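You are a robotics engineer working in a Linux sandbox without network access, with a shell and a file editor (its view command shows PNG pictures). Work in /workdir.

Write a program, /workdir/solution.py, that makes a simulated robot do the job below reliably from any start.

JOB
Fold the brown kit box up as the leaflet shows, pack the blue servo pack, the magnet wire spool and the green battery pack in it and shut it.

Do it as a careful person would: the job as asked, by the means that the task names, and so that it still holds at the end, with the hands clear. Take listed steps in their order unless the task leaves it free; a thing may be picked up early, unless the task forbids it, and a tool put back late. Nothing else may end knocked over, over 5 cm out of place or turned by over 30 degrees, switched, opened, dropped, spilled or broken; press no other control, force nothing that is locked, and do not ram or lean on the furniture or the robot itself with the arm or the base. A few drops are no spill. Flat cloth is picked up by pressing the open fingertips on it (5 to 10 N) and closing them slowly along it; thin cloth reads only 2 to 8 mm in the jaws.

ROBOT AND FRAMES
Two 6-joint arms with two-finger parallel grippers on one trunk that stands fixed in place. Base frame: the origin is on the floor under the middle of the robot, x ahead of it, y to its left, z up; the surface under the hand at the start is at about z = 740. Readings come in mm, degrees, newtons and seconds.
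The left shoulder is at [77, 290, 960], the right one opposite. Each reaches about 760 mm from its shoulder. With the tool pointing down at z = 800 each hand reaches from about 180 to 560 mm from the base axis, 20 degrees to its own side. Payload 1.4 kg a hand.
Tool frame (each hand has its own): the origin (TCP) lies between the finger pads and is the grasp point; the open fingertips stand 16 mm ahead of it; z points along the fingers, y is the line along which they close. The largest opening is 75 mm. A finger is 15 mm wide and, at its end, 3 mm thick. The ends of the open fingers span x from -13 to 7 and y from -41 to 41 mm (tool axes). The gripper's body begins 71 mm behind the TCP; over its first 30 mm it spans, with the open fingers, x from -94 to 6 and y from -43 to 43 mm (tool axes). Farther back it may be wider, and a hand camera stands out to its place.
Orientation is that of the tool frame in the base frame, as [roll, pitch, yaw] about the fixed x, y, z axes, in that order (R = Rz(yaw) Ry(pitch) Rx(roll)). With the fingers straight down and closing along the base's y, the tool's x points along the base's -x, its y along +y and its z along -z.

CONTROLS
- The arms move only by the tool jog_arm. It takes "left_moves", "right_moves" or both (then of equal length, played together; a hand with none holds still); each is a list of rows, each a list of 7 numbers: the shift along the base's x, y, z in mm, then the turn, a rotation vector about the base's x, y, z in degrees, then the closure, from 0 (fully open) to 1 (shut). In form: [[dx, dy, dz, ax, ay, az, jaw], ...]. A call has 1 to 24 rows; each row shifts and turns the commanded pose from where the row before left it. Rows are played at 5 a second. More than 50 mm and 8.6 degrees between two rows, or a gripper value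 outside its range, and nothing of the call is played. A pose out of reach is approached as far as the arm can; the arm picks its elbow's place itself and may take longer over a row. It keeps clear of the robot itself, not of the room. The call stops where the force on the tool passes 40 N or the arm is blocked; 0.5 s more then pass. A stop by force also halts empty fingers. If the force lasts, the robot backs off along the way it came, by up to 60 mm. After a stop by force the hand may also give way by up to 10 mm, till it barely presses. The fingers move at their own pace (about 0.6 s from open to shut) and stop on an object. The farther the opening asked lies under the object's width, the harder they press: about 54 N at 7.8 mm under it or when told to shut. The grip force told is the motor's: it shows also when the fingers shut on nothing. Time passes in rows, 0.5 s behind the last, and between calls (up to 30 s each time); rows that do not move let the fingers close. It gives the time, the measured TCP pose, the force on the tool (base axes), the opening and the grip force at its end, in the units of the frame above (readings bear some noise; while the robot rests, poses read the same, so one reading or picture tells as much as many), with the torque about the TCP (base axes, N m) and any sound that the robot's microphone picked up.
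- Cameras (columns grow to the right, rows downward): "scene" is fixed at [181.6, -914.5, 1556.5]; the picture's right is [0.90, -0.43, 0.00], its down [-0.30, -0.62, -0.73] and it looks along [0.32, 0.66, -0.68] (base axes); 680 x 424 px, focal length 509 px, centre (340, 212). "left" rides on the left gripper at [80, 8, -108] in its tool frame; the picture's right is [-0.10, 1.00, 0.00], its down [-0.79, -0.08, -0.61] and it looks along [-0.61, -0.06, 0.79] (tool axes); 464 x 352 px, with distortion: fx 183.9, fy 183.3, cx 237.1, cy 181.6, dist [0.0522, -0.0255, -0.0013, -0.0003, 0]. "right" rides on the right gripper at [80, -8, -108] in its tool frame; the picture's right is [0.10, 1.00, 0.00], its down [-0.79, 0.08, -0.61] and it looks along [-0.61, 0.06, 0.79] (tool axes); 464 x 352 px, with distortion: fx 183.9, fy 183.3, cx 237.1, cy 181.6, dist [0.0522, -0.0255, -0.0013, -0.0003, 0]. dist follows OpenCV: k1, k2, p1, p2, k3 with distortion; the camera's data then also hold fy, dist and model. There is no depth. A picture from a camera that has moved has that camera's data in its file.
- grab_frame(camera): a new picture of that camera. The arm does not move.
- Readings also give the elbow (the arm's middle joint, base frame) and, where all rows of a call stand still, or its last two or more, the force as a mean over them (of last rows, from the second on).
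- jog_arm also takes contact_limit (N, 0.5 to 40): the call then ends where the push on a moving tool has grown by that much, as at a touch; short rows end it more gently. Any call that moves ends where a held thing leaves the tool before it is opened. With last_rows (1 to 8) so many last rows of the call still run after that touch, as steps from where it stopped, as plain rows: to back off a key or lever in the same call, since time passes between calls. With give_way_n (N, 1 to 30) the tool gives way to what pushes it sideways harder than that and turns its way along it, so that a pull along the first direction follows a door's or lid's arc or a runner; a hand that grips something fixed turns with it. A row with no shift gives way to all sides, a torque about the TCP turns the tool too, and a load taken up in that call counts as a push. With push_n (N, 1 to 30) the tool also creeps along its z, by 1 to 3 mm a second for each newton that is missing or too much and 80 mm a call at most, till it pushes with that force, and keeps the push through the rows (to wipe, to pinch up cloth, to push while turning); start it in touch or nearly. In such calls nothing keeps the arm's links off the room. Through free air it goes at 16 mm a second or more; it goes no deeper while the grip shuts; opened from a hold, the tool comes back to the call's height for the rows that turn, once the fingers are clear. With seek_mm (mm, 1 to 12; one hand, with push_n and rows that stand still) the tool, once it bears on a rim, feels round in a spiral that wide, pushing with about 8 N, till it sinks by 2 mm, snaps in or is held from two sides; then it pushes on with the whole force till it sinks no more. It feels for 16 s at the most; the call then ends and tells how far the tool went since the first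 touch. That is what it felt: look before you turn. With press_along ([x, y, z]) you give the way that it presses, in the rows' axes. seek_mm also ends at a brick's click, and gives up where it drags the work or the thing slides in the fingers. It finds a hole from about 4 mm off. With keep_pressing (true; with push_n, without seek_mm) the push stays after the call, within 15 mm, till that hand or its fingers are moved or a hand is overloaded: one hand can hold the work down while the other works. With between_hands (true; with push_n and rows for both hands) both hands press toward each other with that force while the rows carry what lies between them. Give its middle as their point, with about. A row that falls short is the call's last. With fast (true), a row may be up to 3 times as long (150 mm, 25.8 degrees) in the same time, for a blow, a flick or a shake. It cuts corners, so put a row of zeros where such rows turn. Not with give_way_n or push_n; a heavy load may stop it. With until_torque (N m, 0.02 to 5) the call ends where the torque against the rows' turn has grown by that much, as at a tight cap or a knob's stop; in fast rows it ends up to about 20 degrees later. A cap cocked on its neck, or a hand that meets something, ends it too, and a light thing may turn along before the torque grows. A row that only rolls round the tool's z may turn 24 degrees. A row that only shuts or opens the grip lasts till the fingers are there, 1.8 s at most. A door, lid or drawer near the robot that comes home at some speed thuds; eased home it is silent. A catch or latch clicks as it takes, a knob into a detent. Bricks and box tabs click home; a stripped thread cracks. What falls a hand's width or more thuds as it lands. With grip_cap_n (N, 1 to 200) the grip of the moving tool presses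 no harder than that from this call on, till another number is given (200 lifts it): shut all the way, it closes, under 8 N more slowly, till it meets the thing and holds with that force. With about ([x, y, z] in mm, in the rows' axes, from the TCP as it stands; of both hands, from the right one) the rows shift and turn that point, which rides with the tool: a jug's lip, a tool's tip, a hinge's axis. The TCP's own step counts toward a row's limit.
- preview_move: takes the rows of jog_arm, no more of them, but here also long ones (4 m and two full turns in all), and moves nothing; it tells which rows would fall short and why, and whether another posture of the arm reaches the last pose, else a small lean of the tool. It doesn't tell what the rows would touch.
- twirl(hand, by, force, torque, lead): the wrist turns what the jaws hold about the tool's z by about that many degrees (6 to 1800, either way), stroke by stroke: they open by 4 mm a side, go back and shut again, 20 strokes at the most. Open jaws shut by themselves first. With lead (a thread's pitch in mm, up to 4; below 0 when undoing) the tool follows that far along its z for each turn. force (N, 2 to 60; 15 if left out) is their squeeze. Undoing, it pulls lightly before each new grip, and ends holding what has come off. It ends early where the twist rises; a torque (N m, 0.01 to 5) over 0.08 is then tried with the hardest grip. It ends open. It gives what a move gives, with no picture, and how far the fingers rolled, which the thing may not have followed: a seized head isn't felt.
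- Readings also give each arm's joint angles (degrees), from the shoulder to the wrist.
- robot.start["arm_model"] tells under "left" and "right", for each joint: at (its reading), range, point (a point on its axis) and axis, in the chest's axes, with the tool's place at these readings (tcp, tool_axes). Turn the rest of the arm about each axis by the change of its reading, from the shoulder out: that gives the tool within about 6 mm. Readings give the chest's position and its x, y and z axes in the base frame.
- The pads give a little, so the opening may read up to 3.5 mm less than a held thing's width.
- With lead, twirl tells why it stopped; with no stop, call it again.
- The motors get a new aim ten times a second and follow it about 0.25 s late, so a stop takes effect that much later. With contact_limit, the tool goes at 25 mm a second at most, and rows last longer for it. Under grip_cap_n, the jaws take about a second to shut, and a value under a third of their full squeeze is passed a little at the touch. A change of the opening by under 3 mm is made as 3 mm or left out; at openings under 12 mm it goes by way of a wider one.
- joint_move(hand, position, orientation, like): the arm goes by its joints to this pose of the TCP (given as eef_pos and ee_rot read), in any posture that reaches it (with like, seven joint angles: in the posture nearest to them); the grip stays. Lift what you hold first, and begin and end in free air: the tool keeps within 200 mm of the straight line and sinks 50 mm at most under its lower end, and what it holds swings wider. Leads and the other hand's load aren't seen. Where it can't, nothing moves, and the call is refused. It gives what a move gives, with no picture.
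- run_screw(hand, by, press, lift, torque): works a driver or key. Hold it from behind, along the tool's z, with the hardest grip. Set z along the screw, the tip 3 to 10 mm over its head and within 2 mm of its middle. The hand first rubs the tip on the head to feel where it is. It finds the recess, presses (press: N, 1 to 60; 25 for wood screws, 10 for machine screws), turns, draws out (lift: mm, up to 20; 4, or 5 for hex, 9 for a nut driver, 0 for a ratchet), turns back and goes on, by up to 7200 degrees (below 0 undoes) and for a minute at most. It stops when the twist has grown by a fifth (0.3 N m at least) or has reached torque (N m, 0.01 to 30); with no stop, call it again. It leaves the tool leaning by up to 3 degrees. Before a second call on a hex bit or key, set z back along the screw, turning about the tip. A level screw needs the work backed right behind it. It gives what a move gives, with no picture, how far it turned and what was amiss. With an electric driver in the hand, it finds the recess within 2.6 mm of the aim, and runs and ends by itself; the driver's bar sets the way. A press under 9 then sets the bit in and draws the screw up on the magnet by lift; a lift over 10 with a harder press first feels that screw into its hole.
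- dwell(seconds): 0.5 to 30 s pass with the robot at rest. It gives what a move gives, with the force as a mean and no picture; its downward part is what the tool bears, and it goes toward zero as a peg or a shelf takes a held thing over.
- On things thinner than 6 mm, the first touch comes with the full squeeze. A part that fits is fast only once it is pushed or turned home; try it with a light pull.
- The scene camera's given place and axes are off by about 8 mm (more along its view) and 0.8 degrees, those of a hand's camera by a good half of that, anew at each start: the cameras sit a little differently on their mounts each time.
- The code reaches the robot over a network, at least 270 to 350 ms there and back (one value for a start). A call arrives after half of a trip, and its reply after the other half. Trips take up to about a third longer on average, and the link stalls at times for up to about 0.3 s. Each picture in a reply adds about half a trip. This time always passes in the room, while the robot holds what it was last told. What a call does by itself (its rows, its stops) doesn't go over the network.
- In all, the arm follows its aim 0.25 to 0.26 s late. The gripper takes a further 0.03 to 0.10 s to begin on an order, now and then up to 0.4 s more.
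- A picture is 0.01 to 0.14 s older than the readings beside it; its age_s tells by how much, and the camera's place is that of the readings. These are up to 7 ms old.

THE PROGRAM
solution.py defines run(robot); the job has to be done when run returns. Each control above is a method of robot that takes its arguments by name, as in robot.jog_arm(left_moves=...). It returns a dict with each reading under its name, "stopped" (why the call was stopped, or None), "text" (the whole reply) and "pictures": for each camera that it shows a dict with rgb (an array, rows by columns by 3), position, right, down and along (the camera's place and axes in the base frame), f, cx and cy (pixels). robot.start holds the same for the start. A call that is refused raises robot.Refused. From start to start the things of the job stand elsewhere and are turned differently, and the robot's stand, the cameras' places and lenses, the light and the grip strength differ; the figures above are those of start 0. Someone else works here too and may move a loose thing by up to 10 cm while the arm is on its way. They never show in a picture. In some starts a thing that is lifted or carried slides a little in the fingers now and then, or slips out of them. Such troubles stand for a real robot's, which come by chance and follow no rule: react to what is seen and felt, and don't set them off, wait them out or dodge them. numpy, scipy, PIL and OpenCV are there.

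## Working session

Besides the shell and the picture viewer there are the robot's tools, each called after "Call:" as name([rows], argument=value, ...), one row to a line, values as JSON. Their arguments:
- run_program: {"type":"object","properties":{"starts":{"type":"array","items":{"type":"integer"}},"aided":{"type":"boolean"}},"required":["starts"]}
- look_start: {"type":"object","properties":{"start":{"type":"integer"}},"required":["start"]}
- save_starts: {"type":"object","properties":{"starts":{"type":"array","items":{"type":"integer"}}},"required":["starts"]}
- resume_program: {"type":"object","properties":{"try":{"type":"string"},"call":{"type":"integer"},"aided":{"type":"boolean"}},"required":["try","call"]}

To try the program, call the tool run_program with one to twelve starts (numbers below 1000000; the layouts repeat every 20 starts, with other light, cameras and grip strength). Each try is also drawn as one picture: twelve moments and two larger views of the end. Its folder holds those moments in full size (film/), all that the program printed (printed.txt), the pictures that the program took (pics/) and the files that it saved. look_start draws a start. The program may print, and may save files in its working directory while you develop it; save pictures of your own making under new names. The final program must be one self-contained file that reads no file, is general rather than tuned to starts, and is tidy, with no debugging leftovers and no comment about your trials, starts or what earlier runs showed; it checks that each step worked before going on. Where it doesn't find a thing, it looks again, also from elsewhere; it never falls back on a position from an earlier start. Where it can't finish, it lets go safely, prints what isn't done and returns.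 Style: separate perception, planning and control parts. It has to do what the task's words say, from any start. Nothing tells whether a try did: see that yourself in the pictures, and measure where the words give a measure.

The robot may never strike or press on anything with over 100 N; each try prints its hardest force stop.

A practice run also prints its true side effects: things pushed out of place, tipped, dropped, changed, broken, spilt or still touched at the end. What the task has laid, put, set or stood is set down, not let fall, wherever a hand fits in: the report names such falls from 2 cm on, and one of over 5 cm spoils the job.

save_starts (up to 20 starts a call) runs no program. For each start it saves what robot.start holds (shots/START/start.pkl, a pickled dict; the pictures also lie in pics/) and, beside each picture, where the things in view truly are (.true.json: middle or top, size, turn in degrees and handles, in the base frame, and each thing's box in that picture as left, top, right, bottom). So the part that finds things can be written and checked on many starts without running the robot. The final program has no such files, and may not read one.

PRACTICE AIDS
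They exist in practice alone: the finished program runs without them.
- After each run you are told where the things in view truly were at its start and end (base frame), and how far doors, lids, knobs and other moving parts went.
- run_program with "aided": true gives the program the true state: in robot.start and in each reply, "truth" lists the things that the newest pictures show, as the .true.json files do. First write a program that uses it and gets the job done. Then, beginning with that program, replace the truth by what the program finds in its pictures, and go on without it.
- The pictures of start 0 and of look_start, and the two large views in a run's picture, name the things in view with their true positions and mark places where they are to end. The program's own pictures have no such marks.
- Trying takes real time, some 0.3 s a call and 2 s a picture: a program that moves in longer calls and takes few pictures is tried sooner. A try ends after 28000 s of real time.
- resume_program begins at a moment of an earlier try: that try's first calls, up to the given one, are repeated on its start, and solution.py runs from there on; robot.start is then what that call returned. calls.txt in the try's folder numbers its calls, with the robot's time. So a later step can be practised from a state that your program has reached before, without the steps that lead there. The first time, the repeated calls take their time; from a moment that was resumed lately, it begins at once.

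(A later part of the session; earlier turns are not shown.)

```bash
cd /workdir; cat src/g_job.py
```

```text
# =====================================================================================================
# The job
# =====================================================================================================

SIDES = [Crease(name + " side", 84 * way * X, way * X, 49.5, 45, 164, 84, firm_grip=26) for name, way in (("far", 1), ("near", -1))]
WINGS = [Crease(name + " wing", vec(79.5 * way, -208, 0), way * X, 41.5, 18, 176, 84) for name, way in (("far", 1), ("near", -1))]
FLAP = Crease("flap", vec(0, -262.7, 0), -Y, 40, 35, 94, 37, steep=90)
FRONT = Crease("front wall", vec(0, 71.2, 0), Y, 50, 25, 90, 85)
EARS = [Ear("far back ear", 1, -1), Ear("near back ear", -1, -1), Ear("far front ear", 1, 1), Ear("near front ear", -1, 1)]
FRONT_FOLDS = "front wall", "wall top", "inner wall"
ROLLING = Peeling(0, 0), Raising(15, 3), Hooking(46, 5), Tucking(22, 64)
LID_FOLDS = "back wall", "lid", "flap"
LIFTING, PUSHING, SHUTTING = Lifting(0, 0, 40), Pushing(12, 2, 58), Shutting(36, 4, 58)
EAR_HOLD, LID_HOLD = Hold((-180, 135), (40, 28), 16), LidHold((20,), (35, 16), 13)
FRONT_HOLD, TUCK_HOLD = Hold((-30,), (25, 12), 20), Hold((-180,), (40, 28), 16)

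# How the folds may come out, as angle and doubt.
ROLLED = {"front wall": (90, 0), "wall top": (86, 0), "inner wall": (93, 0), "far side": (89.5, 0), "near side": (89.5, 0),
          "far front ear": (90, 0), "near front ear": (90, 0)}
CURLED = {"front wall": (24, 14), "wall top": (5, 8), "inner wall": (58, 16)}
UNROLLED = {"front wall": (45, 18), "wall top": (35, 16), "inner wall": (60, 16), "far side": (85, 4), "near side": (85, 4),
            "far front ear": (88, 8), "near front ear": (88, 8)}
SHUT = {"back wall": (90, 1), "lid": (87, 5), "flap": (90, 0), "far wing": (90, 0), "near wing": (90, 0)}
SPRUNG = {"back wall": (50, 12), "lid": (45, 12), "flap": (55, 18)}

SURVEY = [((400, 190, 140), -60, (-8, 8)), ((470, 90, 125), 10, (-22, 10)), ((350, 110, 130), -115, (5, -12))]
SEARCH = [((330, 170, 225), -15, (0, 0)), ((430, 90, 225), 0, (-15, 5)), ((350, 130, 225), -100, (0, 0)), ((330, 260, 215), 45, (0, 0))]


class Job:
    def __init__(self, robot):
        self.watch = Watch(robot)
        self.rig = Rig(robot, self.watch.chains)
        self.hands = Hands(self.rig)
        self.resting, self.holding = set(), set()
        self.carried = None

    # ----- getting about -----

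    def site(self, box=False, without=None):
        return Site(self.watch.chains, self.watch.frame, self.watch.slabs(box, without))

    def travel(self, arm, pose):
        self.resting.discard(arm)
        self.rig.travel(arm, pose, self.watch.slabs(without=self.carried and self.carried[0].part))

    def rest(self, *arms):
        for arm in arms:
            if arm in self.holding:
                self.holding.remove(arm)
                self.hands.withdraw(arm)
            if arm not in self.resting:
                position, axes = REST[arm.hand]
                self.travel(arm, Pose(position - TABLE_Z * Z, axes, ZERO, FULL_GAP).moved(BASE, arm.frame))
                self.resting.add(arm)

    def take(self, hand):
        """An arm to work with; the other one makes way unless it is holding the box."""
        arm, other = self.rig[hand], self.rig[other_hand(hand)]
        if other not in self.holding:
            self.rest(other)
        arm.frame = self.watch.frame
        return arm

    # ----- looking -----

    def go_to_lookout(self, arm, place, yaw, tilt):
        """The place is given for the left hand."""
        side, arm.frame = vec(1, 1 if arm.hand == "left" else -1, 1), BASE
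        self.travel(arm, Pose(place * side, tool_axes(side[1] * yaw, vec(*tilt, 0) * side), ZERO, FULL_GAP))

    def survey(self):
        watch, start = self.watch, self.rig.robot.start["pictures"]
        for attempt in range(3):
            self.rest(*self.rig.arms.values())
            scene, pictures = [Picture(start["scene"]), watch.grab("scene")], {}
            for hand in HANDS:
                arm = self.take(hand)
                pictures[hand] = [Picture(start[hand])] * (attempt == 0) + [watch.grab(hand)]
                for place, yaw, tilt in SURVEY:
                    self.go_to_lookout(arm, place + attempt * vec(-25, -20, 25), yaw, tilt)
                    pictures[hand].append(watch.grab(hand))
            found = watch.survey(scene, pictures)
            for arm in self.rig.arms.values():
                arm.take_up(arm.command)
            if found:
                return
        raise Failed("the blank was not found")

    def glance(self, arm, panels=()):
        frame = self.watch.see_box(arm.hand)
        arm.frame = frame or arm.frame
        return frame is not None and self.watch.sure_of(panels)

    def inspect(self, arm, panels=()):
        """Look at the box and these folds from the places that promise to tell the most."""
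        watch, numbers = self.watch, panel_numbers(*panels)
        spot = Shape(watch.angles).rim_points()[np.isin(RIMS.panel, numbers or [0])].mean(0)
        arm.frame, frame = watch.frame, watch.frame

        def doubt(pose):
            seen = watch.foresee(arm.hand, *pose.tool(frame))
            way = np.abs(arm.chain.joints(*pose.tool(frame)) - arm.q).max()
            return seen.doubts[numbers].sum() + seen.doubt_at(spot) + way / 60

        poses = viewpoints(self.site(box=True), arm.hand, spot, self.rig[other_hand(arm.hand)].balls)
        found = False
        for pose in sorted(poses, key=doubt)[:4]:
            self.travel(arm, pose.moved(frame, arm.frame))
            found |= self.glance(arm)
            if found and watch.sure_of(panels):
                break
        if not found:
            self.search_box(arm)

    def search_box(self, arm):
        """Look all over the table for the box, which may be folded otherwise than was thought."""
        for panel in PANELS:
            self.watch.disturb(panel, 12 * (self.watch.angle(panel) > 2))
        for lookout in SEARCH:
            self.go_to_lookout(arm, *lookout)
            if self.glance(arm):
                return
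        raise Failed("the box was lost from view")

    def look(self, arm, panels=()):
        if not self.glance(arm, panels):
            self.inspect(arm, panels)

    def search(self, part):
        """Look all over the table for a part."""
        for hand in HANDS:
            arm = self.take(hand)
            for lookout in SEARCH:
                self.go_to_lookout(arm, *lookout)
                self.glance(arm)
                if self.watch.see_parts(hand, [part]):
                    return
        raise Failed("the %s was not found" % part.name)

    def approach(self, step, hover=None, panels=(), hands=None, avoid=(), box=False):
        """Plan a step and bring a hand above it; plan anew if the box turns out to lie elsewhere."""
        for holder in self.holding:
            hands, avoid = [other_hand(holder.hand)], holder.outlines
        for _ in range(4):
            planned = self.watch.frame
            stance = choose(self.site(box), step, hands, avoid)
            if stance.room < LEAST_ROOM:
                raise Stopped("there is no room for the hand")
            arm, pose = self.take(stance.hand), hover(stance.values) if hover else step.poses(*stance.values)[0]
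            self.travel(arm, pose)
            if not self.glance(arm, panels):
                self.inspect(arm, panels)
                self.travel(arm, pose)
                self.glance(arm)
            if planned.apart(self.watch.frame) < 25:
                return arm, stance.values
        raise Failed("the box doesn't stay in its place")

    # ----- placing and holding the box -----

    def make_room(self, steps, later=()):
        """Slide the box by one of its standing walls to where these steps can be done."""
        watch = self.watch
        walls = [c for c in (*SIDES, FRONT) if watch.angle(c.panel) > 30] or [FLAP] * int(watch.angle(FLAP.panel) > 30)
        for _ in range(4 if walls else 0):
            goal = choose_station(self.site(), Shape(watch.angles).rim_points()[RIMS.crease == 0][::3], steps, later)
            if goal is None:
                return
            self.rest(*self.holding)
            kinds = tuple((c, watch.angle(c.panel), facing) for c in walls for facing in (0, 180))
            for share in (1, 0.5, 0.25):
                tow = Tow(kinds, watch.frame, watch.frame.toward(goal, share))
                if choose(self.site(), tow).room > 0:
                    break
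            arm, values = self.approach(tow)
            if tow.start.apart(watch.frame) < 25:
                watch.disturb(values[0][0].panel, 6)
                watch.drift, watch.frame = 10, self.hands.tow(arm, tow, values)
                self.look(arm)

    def steady(self, hold, step, later=()):
        """See to it that one hand presses the box down, clear of where the other one has to work."""
        for holder in self.holding:
            free = choose(self.site(), step, [other_hand(holder.hand)], holder.outlines)
            if free.hand in step.hands and free.room > min(choose(self.site(), step).room - 4, FAIR_ROOM):
                return
        self.rest(*self.holding)
        plans = []
        for hand in step.hands:
            first, *others = [choose(self.site(), due, [hand]) for due in (step, *later) if hand in due.hands]
            others = [stance for stance in others if stance.room > FAIR_ROOM]
            balls = np.vstack([stance.balls for stance in (first, *others)])
            room = min(first.room, choose(self.site(box=True), hold, [other_hand(hand)], balls).room)
            plans.append((min(room, 16) + 4 * len(others), other_hand(hand), balls))
        _, hand, balls = max(plans, key=lambda plan: plan[0])
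        arm, values = self.approach(hold, hands=[hand], avoid=balls, box=True)
        self.holding.add(arm)
        self.hands.press_down(arm, hold.poses(*values)[1])

    # ----- folding -----

    def crease(self, c, later=()):
        watch, arm = self.watch, None
        for _ in range(12):
            if watch.angle(c.panel) >= c.enough:
                return
            self.rest(*self.holding)
            self.make_room([c], later)
            keep = arm and choose(self.site(), c, [arm.hand]).room > FAIR_ROOM
            arm, values = self.approach(c, hands=[arm.hand] if keep else None)
            start = max(watch.angle(c.panel), 0)
            pinch = Pinch(c, start)
            watch.expect({c.panel: (max(pinch.rest - 10, start), 22)})
            for ear in EARS:
                if ear.wall == c.panel:
                    watch.disturb(ear.panel, 12 if pinch.bending else 3)
            if c in WINGS:
                watch.disturb(FLAP.panel, 5)
            self.hands.pinch_up(arm, pinch, values)
            self.look(arm, [c.panel])
        if watch.angle(c.panel) < c.enough - 6:
            raise Failed("the %s is not folded" % c.panel)

    def fold_sides(self):
        """The handier side comes first, as the blank can then be slid by it.  If both are out of reach, the
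        lid's flap is raised to serve for that."""
        rooms = {c.panel: choose(self.site(), c).room for c in (*SIDES, FLAP)}
        first, second = sorted(SIDES, key=lambda c: -rooms[c.panel])
        if rooms[first.panel] < min(rooms[FLAP.panel], 6):
            self.crease(FLAP)
        self.crease(first, [second])
        self.crease(second, EARS)

    def fold_ear(self, ear, later):
        watch = self.watch
        for _ in range(3):
            if watch.angle(ear.panel) >= EAR_ENOUGH:
                return
            self.make_room([ear], later)
            self.steady(EAR_HOLD, ear, later[:1])
            start = watch.angle(ear.panel)
            arm, values = self.approach(ear, lambda values: ear.astride(*values, start).raised(HOVER), [ear.panel, ear.wall])
            start, wall = watch.angle(ear.panel), watch.angle(ear.wall)
            watch.expect({ear.panel: (start, 6), ear.wall: (wall - 4, 9)}, {ear.panel: (60, 18), ear.wall: (wall, 5)})
            if self.hands.fold_ear(arm, ear, values, wall, start):
                watch.expect({ear.panel: (85, 6), ear.wall: (wall, 4)})
            self.look(arm, [ear.panel])
        if watch.angle(ear.panel) < EAR_ENOUGH - 10:
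            raise Failed("the %s is not folded" % ear.panel)

    def fold_ears(self):
        for number, ear in enumerate(EARS):
            self.fold_ear(ear, EARS[number + 1:])

    def front_stroke(self):
        wall, top, inner = map(self.watch.angle, FRONT_FOLDS)
        return front_stroke(max(wall, 0), top + inner)

    def work_front(self, arm, stroke, values):
        watch, hands = self.watch, self.hands
        unchanged = {name: (watch.angle(name), 5) for name in FRONT_FOLDS}
        if isinstance(stroke, Peeling):
            watch.expect({**unchanged, "front wall": (12, 9)})
            hands.peel_front(arm, stroke, values)
        elif isinstance(stroke, Raising):
            watch.expect({**unchanged, "front wall": (42, 14)})
            hands.raise_front(arm, stroke, values)
        elif isinstance(stroke, Hooking):
            watch.expect(unchanged, CURLED)
            if hands.hook_front(arm, stroke, values):
                watch.expect(CURLED)
        else:
            watch.expect(UNROLLED)
            if hands.tuck_front(arm, stroke, values):
                watch.expect(UNROLLED, ROLLED)

    def roll_over(self):
        for _ in range(16):
            if sum(map(self.watch.angle, FRONT_FOLDS)) > 260:
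                return
            self.make_room(ROLLING)
            planned = self.front_stroke()
            if isinstance(planned, Hooking):
                self.rest(*self.holding)
            elif isinstance(planned, Tucking):
                self.steady(TUCK_HOLD, planned)
            else:
                self.steady(FRONT_HOLD, planned, [ROLLING[1]])
            arm, values = self.approach(planned, panels=["front wall"])
            stroke = self.front_stroke()
            if type(stroke) is type(planned):
                self.work_front(arm, stroke, values)
                self.look(arm, ["front wall"])
        raise Failed("the front wall's tabs are not in their slots")

    def fold_lid(self):
        self.crease(FLAP, WINGS)
        first, second = sorted(WINGS, key=lambda c: -choose(self.site(), c).room)
        self.crease(first, [second])
        self.crease(second, [LIFTING, PUSHING])

    def lid_stroke(self, kind=Lid):
        return kind(*map(self.watch.angle, LID_FOLDS))

    def raise_back_wall(self):
        watch = self.watch
        for _ in range(6):
            start = self.lid_stroke().start
            if start > 32:
                return self.make_room([SHUTTING])
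            kind, steps = (Lifting, [LIFTING, PUSHING]) if start < 8 else (Pushing, [PUSHING])
            self.make_room(steps, [SHUTTING])
            self.steady(LID_HOLD, steps[0], steps[1:])
            arm, values = self.approach(self.lid_stroke(kind), panels=LID_FOLDS[:2])
            stroke = self.lid_stroke(kind)
            if kind is Lifting:
                watch.expect({"back wall": (14, 8), "lid": (1, 2), "flap": (56, 8)})
                self.hands.lift_lid(arm, stroke, values)
            else:
                watch.expect({"back wall": (34, 10), "lid": (4, 3), "flap": (stroke.flap, 4)})
                self.hands.raise_lid(arm, stroke, values)
            self.look(arm, LID_FOLDS[:2])
        raise Failed("the back wall is not raised")

    # ----- packing and shutting -----

    def pack(self, part):
        watch = self.watch
        self.rest(*self.holding)
        for attempt in range(8):
            lost = watch.place_of(part) is None
            if lost:
                self.search(part)
            place = watch.packed.get(part)
            if place and (part.like(place, part.berth).apart(part.berth) < 45 or attempt > 3):
                return
            source = watch.place_of(part)
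            carry, stance = plan_carry(self.site(True, part), part, source, watch.frame.carrying(part.berth))
            if stance.room < LEAST_ROOM:
                watch.note_part(part, None)
                continue
            arm, taking = self.take(stance.hand), carry.taking(*stance.values)
            arm.frame = source
            self.travel(arm, taking.backed(45).raised(HOVER))
            seen = watch.see_parts(arm.hand, {part, *watch.places}).get(part, source if lost else None)
            if seen is None:
                watch.note_part(part, None)
            elif source.apart(part.like(seen, source)) < 30:
                arm.frame = part.like(seen, source)
                self.carried = carry, arm.frame, taking
                if self.hands.pick_up(arm, part, taking, part.span(stance.values[0][0])):
                    self.deliver(arm, carry, stance.values)
                self.carried = None
        raise Failed("the %s is not in the box" % part.name)

    def deliver(self, arm, carry, values):
        watch, setting = self.watch, carry.setting(*values)
        berth, arm.frame = watch.frame.relative(carry.target), carry.target
        self.travel(arm, setting.raised(HOVER))
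        if norm(berth.origin) < 70:
            self.look(arm)
            arm.frame = arm.frame.carrying(berth)
            if arm.frame.apart(carry.target) > 15:
                self.travel(arm, setting.raised(HOVER))
        self.hands.set_down(arm, setting)
        watch.note_part(carry.part, arm.frame.carrying(carry.arrival(*values)))
        watch.see_parts(arm.hand, [carry.part])

    def shut(self):
        """Leading the flap in takes the closest aim, so the hand goes by what it saw from above the front wall."""
        watch = self.watch
        for _ in range(3):
            self.make_room([SHUTTING])
            stroke = self.lid_stroke(Shutting)
            arm, values = self.approach(stroke, stroke.overlook)
            overlooked = arm.frame
            self.travel(arm, stroke.poses(*values)[0])
            self.look(arm, LID_FOLDS[:2])
            if overlooked.apart(arm.frame) < 25:
                arm.frame, stroke = overlooked, self.lid_stroke(Shutting)
                self.travel(arm, stroke.poses(*values)[0])
                watch.expect(SPRUNG, SHUT)
                self.hands.shut_lid(arm, stroke, values)
                self.look(arm, ["lid"])
                if self.lid_stroke().start > 172:
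                    return
        raise Failed("the lid doesn't stay shut")

    # ----- the whole -----

    def let_go(self):
        """Put back what is carried, and take the hands off the work.  Gives the arms that were at it."""
        busy = sorted(set(self.rig.arms.values()) - self.resting, key=lambda arm: (arm in self.holding, arm.hand))
        self.holding.clear()
        for arm in busy:
            if len(arm.load):
                carry, arm.frame, taking = self.carried
                if arm.width > min(carry.part.size) - 6:
                    self.travel(arm, taking.raised(HOVER))
                    self.hands.set_down(arm, taking)
                arm.load, self.carried = NOTHING, None
                self.watch.note_part(carry.part, None)
                self.watch.see_parts(arm.hand, [carry.part])
            self.hands.let_go(arm)
        return busy

    def persist(self, step, *arguments):
        """Do a step; after a stop, let go, look at the box afresh and go on from how it is."""
        for attempt in range(4):
            try:
                if attempt:
                    busy = self.let_go()
                    if busy and self.watch.clutter:
                        self.watch.drift = 20
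                        self.inspect(busy[0], self.watch.loose_panels())
                return step(*arguments)
            except Stopped as stop:
                trouble = stop
        raise Failed(trouble)

    def steps(self):
        return [("finding the things", self.survey), ("raising the sides", self.fold_sides), ("folding in the ears", self.fold_ears),
                ("rolling the front wall over", self.roll_over), ("folding the lid's flap and wings", self.fold_lid),
                ("raising the back wall", self.raise_back_wall), *[("packing the " + part.name, self.pack, part) for part in PARTS],
                ("shutting the lid", self.shut)]


def run(robot):
    job = Job(robot)
    steps = job.steps()
    try:
        while steps:
            job.persist(*steps[0][1:])
            steps.pop(0)
    except Failed as trouble:
        print("Not done: %s.  Cause: %s." % (", ".join(step[0] for step in steps), trouble))
    try:
        if steps:
            job.let_go()
        job.rest(*job.rig.arms.values())
    except Stopped as stop:
        print("The hands are not back at rest: %s." % stop)
```

```bash
cd /workdir; cat src/d5_watch.py; sed -n 285,358p src/e2_steps.py
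```

```text
# =====================================================================================================
# Perception: what is known of the work place
# =====================================================================================================

class Watch:
    """Keeps the box's frame and folds, the clutter and the parts' places (of packed ones: in the box frame) up to
    date from pictures."""

    def __init__(self, robot):
        self.robot = robot
        self.cameras = {hand: HandCamera(hand, robot.start) for hand in HANDS}
        self.chains = {hand: camera.chain for hand, camera in self.cameras.items()}
        self.palettes, self.latest, self.places, self.packed = {}, {}, {}, {}
        self.frame, self.drift, self.clutter = BASE, 0.0, []
        self.angles, self.doubts = np.zeros((2, len(PANELS)))
        self.other_cases = []

    def grab(self, camera):
        return Picture(self.robot.grab_frame(camera=camera)["pictures"][camera])

    def angle(self, panel):
        return self.angles[PANEL_NAMES.index(panel)]

    def sure_of(self, panels):
        return (self.doubts[panel_numbers(*panels)] < KNOWN).all()

    def expect(self, case, *other_cases):
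        """The box is handled.  Each case tells how its folds may come out, as {panel: (angle, doubt)}; with no
        doubt, a fold is locked.  The next picture that can tell them apart decides."""
        self.angles, self.doubts = self.folds(case)
        self.other_cases, self.drift = other_cases, max(self.drift, 8)

    def folds(self, case):
        angles, doubts = self.angles.copy(), self.doubts.copy()
        for number, fold in zip(panel_numbers(*case), case.values()):
            angles[number], doubts[number] = fold
        return angles, doubts

    def disturb(self, panel, doubt):
        number = PANEL_NAMES.index(panel)
        if self.doubts[number] or not self.angles[number]:
            self.doubts[number] = max(doubt, self.doubts[number])

    def loose_panels(self):
        return [name for name in PANEL_NAMES if not self.sure_of([name])]

    def place_of(self, part):
        return self.frame.carrying(self.packed[part]) if part in self.packed else self.places.get(part)

    def note_part(self, part, place):
        self.places.pop(part, None)
        self.packed.pop(part, None)
        if place and part.fits_at(self.frame.relative(place)):
            self.packed[part] = self.frame.relative(place)
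        elif place:
            self.places[part] = place

    def slabs(self, box=True, without=None):
        parts = [Slab(patch(self.place_of(part).to_base(part.outline()[0]), 4), part.size[2] + CARD)
                 for part in PARTS if part is not without and (part in self.places or part in self.packed and box)]
        return self.clutter + parts + (box_slabs(self.frame, self.angles) if box else [])

    def guess_frame(self, pictures):
        """A first frame for the flat blank, from a picture of the scene camera."""
        picture = pictures[-1].tint(Palette.learn(pictures))
        eye = picture.eye.from_base(Frame(vec(380, 30, TABLE_Z), 0.0))
        seen = BoxFit(picture, Sighting(eye, pose_play(eye, 60, 17, 6, 0.6), self.angles, self.doubts)).solve(6000)
        spin = picture.eye.axes @ seen.eye.axes.T
        ray = spin @ -seen.eye.place
        return Frame(picture.eye.place + ray * (TABLE_Z - picture.eye.place[2]) / ray[2], heading(spin @ X)), seen.good

    def survey(self, scene, pictures):
        """Measure the arms and map the table from each hand's pictures; tells whether that came out well."""
        frame, found = self.guess_frame(scene)
        views = {self.cameras[hand]: [] for hand in pictures}
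        for camera, seen in views.items():
            self.palettes[camera.hand] = Palette.learn(pictures[camera.hand])
            for picture in pictures[camera.hand]:
                self.latest[camera.hand] = picture.tint(self.palettes[camera.hand])
                eye = picture.eye.from_base(frame)
                play = pose_play(eye, *((15, 1.5) if found else (60, 15)), 10, 4, eye.place + 60 * Z)
                seen.append((picture, BoxFit(picture, Sighting(eye, play, self.angles, self.doubts)).solve(2500 if found else 8000)))
            if sum(sighting.good for _, sighting in seen) < 3:
                return False
        self.frame, misfit = calibrate(frame, views)
        eyes = [(picture, sighting.eye.to_base(self.frame)) for seen in views.values() for picture, sighting in seen if sighting.good]
        for part in PARTS:
            place, fit = max((find_part(picture, eye, part) for picture, eye in eyes), key=lambda find: find[1])
            if fit > PART_FOUND:
                self.places[part] = place
        self.clutter = [find_clutter(eyes, self.frame, self.places.values())]
        return misfit < 1.5

    def box_fit(self, picture, eye, drift, case):
        eye = eye.from_base(self.frame)
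        return BoxFit(picture, Sighting(eye, pose_play(eye, drift, drift / 3, 3.5, 0.8), *self.folds(case)))

    def foresee(self, hand, position, axes):
        """What a picture from this pose of the hand would leave in doubt."""
        fit = self.box_fit(self.latest[hand], self.cameras[hand].mount.on(position, axes), max(self.drift, 8), {})
        return fit.sighting(fit.start, foreseen=True)

    def sight(self, picture, eye, case):
        """The box in a picture: near its last place or, if it shows much better so, farther off."""
        seen = self.box_fit(picture, eye, self.drift + 2, case).solve(600 + int(40 * self.drift))
        if seen.match < 0.8:
            moved = self.box_fit(picture, eye, 55, case).solve(5000)
            turned = norm(turn_of(moved.eye.axes @ eye.from_base(self.frame).axes.T))
            if moved.match > 0.75 and moved.support > 1.3 * seen.support + 8 and turned < 50:
                return moved
        return seen

    def see_box(self, hand):
        """Look for the box with a hand's camera.  Gives the box's frame as that arm has to take it for work
        under its fingers, or None if the picture doesn't tell."""
        camera = self.cameras[hand]
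        picture = self.latest[hand] = self.grab(hand).tint(self.palettes[hand])
        seen, *rivals = sorted((self.sight(picture, camera.eye(picture), case) for case in ({}, *self.other_cases)),
                               key=lambda sighting: -sighting.evidence)
        if any(seen.evidence - rival.evidence < 4 and np.abs(seen.angles - rival.angles).max() > 25 for rival in rivals):
            return None
        (position, axes), (own_position, own_axes) = camera.tool(picture), seen.eye.carrier(camera.mount)
        spin = axes @ own_axes.T
        spot = (position + axes @ FINGERTIP) * vec(1, 1, 0) + TABLE_Z * Z
        own_spot = own_position + spin.T @ (spot - position)
        if not seen.good or seen.doubt_at(own_spot) > 4:
            return None
        yaw = heading(spin @ X)
        self.frame = Frame((position - spin @ own_position) * vec(1, 1, 0) + TABLE_Z * Z, yaw)
        self.angles, self.other_cases = np.minimum(seen.angles, STEEPEST), []
        self.doubts = np.where(seen.doubts > 0, np.maximum(seen.doubts, 2), 0)
        self.drift = min(self.drift, seen.doubt_at(ZERO))
        return Frame(spot - turn(Z, yaw) @ own_spot, yaw)

    def see_parts(self, hand, parts):
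        """Look for parts with a hand's camera; gives those that it shows well.  In the box, the walls hide so much of
        them that only a plain shift counts."""
        picture = self.latest[hand] = self.grab(hand).tint(self.palettes[hand])
        eye = self.cameras[hand].eye(picture)
        finds = {part: find_part(picture, eye, part) for part in parts}
        found = {part: place for part, (place, fit) in finds.items() if fit > PART_FOUND and norm(place.origin - eye.place) < 480}
        for part, place in found.items():
            if part not in self.packed or norm((place.origin - self.place_of(part).origin)[:2]) > 15:
                self.note_part(part, place)
        return found
    return Raising(wall, curl) if Front.edge(wall, max(curl, 0))[2] > 13 else Peeling(wall, curl)


@dataclass(frozen=True)
class Lid(Step):
    """A stroke on the back wall, the lid and its flap, which rest at these angles.  The angle of a pose is the sum of
    the first two folds; the back wall stops at a right angle."""
    wall: float
    lid: float
    flap: float
    hands, ranges = ("right",), ((-35, 0, 35, 4), (-20, 0, 20, 8))

    @property
    def start(self):
        return self.wall + self.lid

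    @staticmethod
    def radial(angle):
        return vec(0, -cos(angle), sin(angle))

    @staticmethod
    def normal(angle):
        return vec(0, sin(angle), cos(angle))

    def corner(self, angle):
        """The flap's crease.  The lid's own crease takes more of the turn once it has been bent."""
        wall = min(self.wall + np.interp(self.lid, (8, 30), (0.86, 0.64)) * (angle - self.start), 90)
        return vec(0, -74.5, CARD / 2) + 49.2 * self.radial(wall) + 139 * self.radial(angle)

    @staticmethod
    def hand(values, tip, side, lean, gap, force=None):
        """With the tip of its finger on this side along y at a place; for side 0, with the middle between the tips."""
        facing, slide, roll = values
        axes = turn(-X, lean) @ turn(Y, roll) @ tool_axes(facing)
        return Pose(tip + scaled(X, slide), axes, finger_point(axes, side * Y, gap), gap, force)


class Lifting(Lid):
    """The creased flap is taken between the jaws and bent past square, so that it can be tucked in later with little
    force.  It is pulled as it rises, so that the back wall folds, not the lid."""
    end, lean = 66.0, 24.0

    def pose(self, values, angle, lean):
        force = self.normal(angle) + 3 * self.radial(angle) if angle > self.start else -2 * Z
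        return self.hand(values, self.corner(angle) + 16 * self.normal(lean), 0, lean, 0, force)

    def astride(self, values):
        overhang = 40 * cos(self.start + self.flap)
        return self.hand(values, self.corner(self.start) + 14 * Z - (overhang / 2 + 4) * Y, 0, 0, abs(overhang) + 28)

    def poses(self, *values):
        return [self.astride(values).raised(HOVER), self.pose(values, self.start, self.lean), self.pose(values, self.end, self.lean)]


class Pushing(Lid):
    """The shut fingers get under the lifted lid and push it until the back wall is square."""
    end = 101.0

    def pose(self, values, angle, clear=0.0):
        lean = np.interp(angle, (15, 45, 110), (-54, -40, -36))
        slope = max(angle, 110 + lean)
        tip = self.corner(angle) - 22 * self.radial(slope) - (CARD + clear) * self.normal(slope)
        return self.hand(values, np.maximum(tip, (0, -np.inf, 10)), -1, lean, 0, 1.5 * self.normal(angle) * (clear == 0))

    def ready(self, values):
        return self.pose(values, self.start, 24)

    def path(self, values):
        return [self.pose(values, angle) for angle in np.linspace(self.start, self.end, int(abs(self.end - self.start) / 4) + 2)]

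    def poses(self, *values):
        return [self.ready(values).backed(40).raised(self.corner(self.start)[2] + 50), self.ready(values), self.pose(values, self.end)]
```

```bash
cd /workdir; cat src/f1_ctrl.py; sed -n 1,40p src/f2_hands.py
```

```text
# =====================================================================================================
# Control: soft arms that are steered by a place and a force
# =====================================================================================================

SHORTFALL_LIMIT = 15.0


class Stopped(Exception):
    """The robot ended a move early or could not follow it."""


class Arm:
    """Collects the rows of one arm.  Places, axes and forces are given in self.frame, the box frame as this
    arm's own camera last saw it.  The aim is set off from the goal by what friction and the force take."""

    def __init__(self, rig, chain):
        self.rig, self.chain, self.hand, self.nominal = rig, chain, chain.hand, Chain(chain.hand)
        self.frame, self.point, self.gap = BASE, FINGERTIP, FULL_GAP
        self.load = NOTHING
        self.lag_up, self.lag_down = JOINT_FRICTION.copy(), -JOINT_FRICTION
        self.take_up()
        self.unsure = True

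    def take_up(self, command=None):
        """Start anew from the measured pose.  The command is the robot's commanded pose, in its own reckoning."""
        self.q = self.read_joints()
        self.position, self.axes = self.chain.tcp(self.q)
        self.command = command or read_pose(self.rig.reading, self.hand)
        self.lag = self.nominal.joints(*self.command) - self.q
        self.force, self.torque, self.rows, self.unsure = ZERO, ZERO, [], False
        self.aim = (*self.command, self.closure)

    def read_joints(self):
        return self.nominal.joints(*read_pose(self.rig.reading, self.hand))

    def measured(self):
        return self.chain.tcp(self.read_joints())

    @property
    def balls(self):
        return self.chain.balls(self.q)

    @property
    def outlines(self):
        """Its balls as the arm is meant to stand, as it stands and as it is aimed."""
        return self.chain.balls(np.stack([self.q, self.read_joints(), self.nominal.joints(*self.command)])[:, None])

    @property
    def tip(self):
        position, axes = self.measured()
        return self.frame.from_base(position + axes @ self.point)

    @property
    def attitude(self):
        return self.frame.axes.T @ self.measured()[1]

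    @property
    def goal(self):
        return self.frame.from_base(self.position + self.axes @ self.point)

    @property
    def width(self):
        return self.rig.reading[self.hand + "_gripper_width"]

    @property
    def closure(self):
        return 1.0 if len(self.load) else np.clip(1 - self.gap / FULL_GAP, 0, 1)

    @property
    def felt(self):
        return self.frame.axes.T @ vec(*self.rig.reading[self.hand + "_contact_force"])

    def move(self, place=None, axes=None, force=None, gap=None, point=None, torque=None, rows=None, step=25.0):
        """Take the working point straight to a place while all else (the torque is in N mm) changes evenly."""
        start = (self.position + self.axes @ self.point, self.force, self.torque, self.point, self.gap)
        end = (None if place is None else self.frame.to_base(place), None if force is None else self.frame.axes @ force,
               None if torque is None else self.frame.axes @ torque, point, gap)
        change = [0 * a if b is None else b - a for a, b in zip(start, end)]
        axes0, spin = self.axes, ZERO if axes is None else turn_of(self.frame.axes @ axes @ self.axes.T)
        rows = rows or int(np.ceil(max(norm(change[0]) / step, norm(spin) / 6, norm(change[1]) / 8, 1)))
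        for share in np.arange(1, rows + 1) / rows:
            place, self.force, self.torque, self.point, self.gap = (a + share * b for a, b in zip(start, change))
            self.axes = turn(spin, share) @ axes0
            self.position = place - self.axes @ self.point
            self.add_row(self.chain.joints(self.position, self.axes))
        return self

    def go(self, pose, **options):
        return self.move(pose.place, pose.axes, **{"force": pose.push, "gap": pose.gap, "point": pose.point, **options})

    def jaws(self, gap):
        """From the next row on, ask for this opening."""
        self.gap = float(np.clip(gap, 0, FULL_GAP))
        return self

    def shift(self, way, **options):
        return self.move(self.goal + way, **options)

    def glide(self, route):
        """Pass through postures at an even pace."""
        route = np.vstack([self.q, route])
        steps = np.maximum(norm(np.diff(self.chain.tcp(route)[0], axis=0)) / 32, np.abs(np.diff(route, axis=0)).max(-1) / 7.5)
        way = np.r_[0, np.cumsum(steps + 1e-6)]
        for along in np.linspace(0, way[-1], int(way[-1]) + 2)[1:]:
            self.add_row(vec(*[np.interp(along, way, joint) for joint in route.T]))
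        self.position, self.axes = self.chain.tcp(self.q)
        return self

    def wait(self, rows):
        return self.move(rows=rows)

    def add_row(self, q):
        self.lag = np.clip(self.lag + 6 * (q - self.q), self.lag_down, self.lag_up)
        self.q = q
        push = self.chain.deflection(q, self.position + self.axes @ self.point, self.force, self.torque)
        lead = norm(self.chain.tcp(q + self.lag + push)[0] - self.chain.tcp(q)[0])
        self.aim = (*self.nominal.tcp(q + self.lag + push * min(1, MOST_LEAD / (lead + 1))), self.closure)
        self.rows.append(self.aim)

    def learn_friction(self):
        """After a free move, fit the allowance for friction and sag to where the joints came to rest.  A greater miss
        than they can cause means that the robot's command isn't what it is taken to be."""
        self.unsure = norm(self.tip - self.goal) > SHORTFALL_LIMIT
        if self.unsure:
            return
        lag = self.q + self.lag - self.read_joints()
        up, down = self.lag >= self.lag_up - 1e-6, self.lag <= self.lag_down + 1e-6
        miss = np.clip(np.where(up, lag - self.lag_up, np.where(down, lag - self.lag_down, 0)), -1, 1)
        self.lag_down = self.lag_down + np.where(down, 0.7, 0.25) * miss
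        self.lag_up = np.maximum(self.lag_up + np.where(up, 0.7, 0.25) * miss, self.lag_down + 0.2)


class Rig:
    """The two arms and their link to the robot."""

    def __init__(self, robot, chains):
        self.robot, self.reading, self.clicks = robot, robot.start, 0
        self.arms = {hand: Arm(self, chain) for hand, chain in chains.items()}

    def __getitem__(self, hand):
        return self.arms[hand]

    def call(self, control, **arguments):
        try:
            self.reading = control(**arguments)
        except self.robot.Refused as refusal:
            for arm in self.arms.values():
                arm.unsure = True
            raise Stopped(str(refusal)) from refusal
        self.clicks += str(self.reading.get("heard")).count("click")

    def play(self, settle=False, **options):
        """Send the collected rows; with settle, the arms end at rest in free air."""
        arms = [arm for arm in self.arms.values() if arm.rows]
        count = max([len(arm.rows) + 2 * settle for arm in arms], default=0)
        aims = [{arm.hand: arm.rows[min(k, len(arm.rows) - 1)] for arm in arms} for k in range(count)]
        for arm in arms:
            arm.rows = []
        while aims:
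            moves, reached = self.cut_rows(aims)
            self.call(self.robot.jog_arm, **{hand + "_moves": rows for hand, rows in moves.items()}, **options)
            aims = self.after_stop(aims, reached) if self.reading["stopped"] else aims[reached[-1] + 1:]
            for arm in arms:
                self.check_reach(arm)
        for arm in arms:
            if settle and not arm.force.any() and not arm.unsure:
                arm.learn_friction()

    def after_stop(self, aims, reached):
        """A stop sets the commands of both arms back to where they stand.  Card that slips along the fingers makes
        the robot stop as if it had lost a thing; for that case, this gives the aims that are still to be sent."""
        stop = self.reading["stopped"]
        if "left the tool" not in stop or any(len(arm.load) for arm in self.arms.values()):
            for arm in self.arms.values():
                arm.take_up()
            raise Stopped(stop)
        for arm in self.arms.values():
            arm.command = read_pose(self.reading, arm.hand)
        row = re.search(r"row (\d+)", stop)
        standing = {hand: arm.aim for hand, arm in self.arms.items()}
        return [{**standing, **aim} for aim in aims[reached[int(row.group(1)) - 1 if row else -1]:]]

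    def cut_rows(self, aims):
        """The rows of one call, and for each row the number of the aim that it leads to."""
        moves, reached = {hand: [] for hand in aims[0]}, []
        for k, aim in enumerate(aims):
            steps = {hand: (position - self[hand].command[0], turn_of(axes @ self[hand].command[1].T), closure)
                     for hand, (position, axes, closure) in aim.items()}
            parts = int(np.ceil(max(1, *[max(norm(way) / 49, norm(spin) / 8.5) for way, spin, _ in steps.values()])))
            if len(reached) + parts > 24:
                break
            reached += [k] * parts
            for hand, (way, spin, closure) in steps.items():
                moves[hand] += [[float(v) for v in (*way / parts, *spin / parts, closure)]] * parts
                self[hand].command = aim[hand][:2]
        return moves, reached

    def check_reach(self, arm):
        notes = [str(note) for key, note in self.reading.items() if key.startswith(arm.hand + " hand out of reach")]
        if notes:
            arm.unsure = True
            if max(map(float, re.findall(r"short by ([\d.]+) mm", notes[0])), default=0) > SHORTFALL_LIMIT:
                raise Stopped("the %s hand fell short: %s" % (arm.hand, notes[0]))

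    def pin_command(self, arm):
        """Make the robot's commanded pose known again; the arm has to be in free air."""
        position, axes = read_pose(self.reading, arm.hand)
        position = position + 5 * Z
        orientation = Rotation.from_matrix(axes).as_euler("xyz", degrees=True)
        self.call(self.robot.joint_move, hand=arm.hand, position=position.tolist(), orientation=orientation.tolist())
        arm.take_up((position, axes))

    def travel(self, arm, pose, slabs):
        """Carry a hand through free air to a pose in its frame, over the slabs and around the other arm."""
        if arm.unsure:
            self.pin_command(arm)
        goal, reach = arm.chain.solve(*pose.tool(arm.frame))
        site = Site({arm.hand: arm.chain}, arm.frame, slabs)
        outline = np.vstack([finger_outline(pose.gap), arm.load])
        route = plan_route(site, arm.hand, arm.q, goal, self[other_hand(arm.hand)].balls, outline)
        if reach < LEAST_ROOM - 10 or route is None:
            raise Stopped("the %s hand finds no way to its place" % arm.hand)
        arm.point, arm.gap = pose.point, pose.gap
        arm.glide(route)
        self.play(settle=True)
        if arm.unsure:
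            self.pin_command(arm)
            arm.glide(goal)
            self.play(settle=True)


# =====================================================================================================
# Control: strokes on the card and on the parts.  Each begins and ends with the hand in the air above them.
# =====================================================================================================

PRESS, INWARD = 17.0, 4.5
NO_CAP = 200


class Hands:
    def __init__(self, rig):
        self.rig = rig

    def press_down(self, arm, pose):
        arm.go(pose.raised(22)).move(pose.place, step=10).move(force=pose.push)
        self.rig.play()

    def withdraw(self, arm):
        arm.move(force=ZERO, torque=ZERO).shift(max(HOVER - arm.goal[2], 10) * Z)
        self.rig.play()

    def let_go(self, arm):
        """Open the jaws a little, wherever they are, and draw them up out of the work; a stretched arm is drawn in
        and a leaning hand set more upright."""
        arm.take_up(None if arm.unsure else arm.command)
        inward = arm.frame.axes.T @ (SHOULDER[arm.hand] - arm.position)
        inward *= np.clip(15 - arm.chain.solve(arm.position, arm.axes)[1], 0, 30) / norm(inward)
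        arm.jaws(arm.width + 16).wait(3).shift(inward / 3 - 20 * arm.attitude[:, 2], step=10)
        upright = turn(np.cross(Z, arm.attitude[:, 2]), 35) @ arm.attitude
        arm.shift(inward + np.clip(HOVER + 15 - arm.goal[2], 20, 80) * Z, axes=upright, step=15)
        self.rig.play(grip_cap_n=NO_CAP)

    def plant(self, arm, pinch, values):
        """Set the inner fingertip down, and again with an allowance if it comes to stand too far off its spot; by a
        low flap, the outer one is set on the table.  Gives how far inside the crease it is aimed and stands."""
        c, (start, lean, gap), aim = pinch.crease, pinch.first, pinch.inside
        wide = min(gap + CARD * sin(start) + 10, FULL_GAP)
        for attempt in range(3):
            landing = c.pose(*values, aim, lean - 2 * pinch.low, wide)
```

```bash
cd /workdir; ls runs | sed -n '/^05[4-9]/p' | tr '\n' ' '; ls runs/058*; cut -c1-200 runs/058*/out.txt | tail -50; ls old dev
```

```text
054_start15 055_start15 056_start15 057_start15 058_start15 059_start1 059_start10 059_start12 059_start17 059_start18 059_start3 059_start6 059_start9 calls.txt
film
film.png
log.pkl
out.txt
pics
printed.txt
solution.py
r [  0. -35.] room-15
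8 90.0 r g[-35.  -82.7 164.1] e[-1.3  3.1  1.9] F[-2.7 -2.4 -0.7] w75 [82,9,47,95,91] B(343,-10,741)-6/0 fla
9 132.0 r g[-35.   -6.6 128. ] e[-1.4  1.3  2. ] F[-3.4 -4.1  0.3] w72 [90,40,48,95,91] B(343,-10,741)-6/0 fla
10 134 48 r g[-35.   51.1 151. ] e[-1.3 -4.3  0.7] F[2.  2.2 1.2] w69 [90,40,59,95,91] B(343,-10,741)-6/0 fla
12 140 60 r g[-35.   60.7 131.1] e[-2.5 -2.2 -1.4] F[-2.7 -2.9 -0.1] w69 [90,45,74,95,91] B(343,-10,741)-7/0 fla
13 146 76 r g[-35.   64.6 108.4] e[-2.3 -4.5 -1. ] F[-3.2 -4.2  1.5] w63 [90,52,89,95,91] B(343,-10,741)-7/0 fla
15 152 88 r g[-35.   65.4  88.8] e[-1.9 -6.  -0.8] F[-4.  -4.2  1.2] w59 [90,60,98,95,91] B(343,-10,741)-7/0 fla
16 156 98 r g[-35.   62.9  75.7] e[-1.5 -8.5  5.8] F[-2.2 -2.7  1.6] w53 [87,65,106,95,91] B(343,-10,741)-7/0 fla
17 159 102 r g[-35.   61.8  68. ] e[ -2.3 -12.5  10.4] F[-1.  -2.3  1.2] w50 [84,70,111,95,91] B(343,-10,741)-7/0 fla
19 162 104 r g[-35.   61.   65.7] e[ -2.9 -16.4   5.3] F[3.  4.7 1.9] w47 [86,75,118,95,90] B(341,-14,741)-6/0 fla
20 166 102 r g[-35.   62.4  64.2] e[ -3.  -18.4   9.9] F[3.4 5.5 5.6] w45 [85,75,122,95,90] B(341,-15,741)-6/0 fla
21 170 r g[-35.   22.8  69.1] e[ -4.6 -15.1  -3.1] F[ 2.6  2.7 -0.2] w60 [89,82,94,95,90] B(340,-15,741)-6/0 fla
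22 180 r g[-35.   24.5  51.9] e[-5.2 -9.8 -4.6] F[ 0.7 -1.1  4.8] w60 [90,92,88,95,90] B(340,-15,741)-6/0 wt=
23 pressed r g[-35.   24.5  51.9] e[-5.5 -9.6 -4.9] F[-0.2 -2.9  7.8] w60 [90,92,88,95,90] B(340,-15,741)-6/0 wt=
25 off r g[-35.   24.5  63.9] e[-1.4 -3.4 -1.3] F[ 0.4 -0.4 -1.9] w60 [87,92,88,95,90] B(340,-15,741)-6/0 wt=
26 off r g[-35.   24.5  93.9] e[-0.3  0.4  2.6] F[-0.7  0.4 -1.4] w60 [87,92,88,95,90] B(340,-15,741)-6/0 wt=
29 end [87,?,88,?,?] B(340,-15,741)-6/0 bw=
31 end [87,?,88,?,?] B(340,-15,741)-6/0 bw=
end None
dev:
__pycache__
balls.pkl
blk.py
blk2.py
cal.pkl
cfit.py
cfit2.py
cfit3.py
cfit4.py
chk.py
cm.py
cmd.py
csamp.py
csamp2.py
cval.py
data.py
dry.py
ed.py
fr.py
hook.py
kfit.py
kin0.py
kin1.py
kp.py
kp2.py
lay.py
lg.py
lv.py
ov.py
p1.py
p2.py
pv.py
rp.py
rw.py
samp1.pkl
samp2.pkl
samp3.pkl
samp4.pkl
sheet.py
sol_fold.py
tips.py
tr.py
v0.py
v1.py
v2.py
v3.py
v4.py
v5.py
v6.py
w0.py
w1.py
w2.py
w3.py
w4.py
w5.py
x0.py
x1.py
x2.py
x3.py
y0.py
y1.py
y2.py
y3.py
y4.py
y5.py
y6.py
y7.py

old:
hook_ctx4.py
src10
src11
src12
src8
src9
src_c16a
src_c16b
src_c17a
src_c18a
src_ctx4
```

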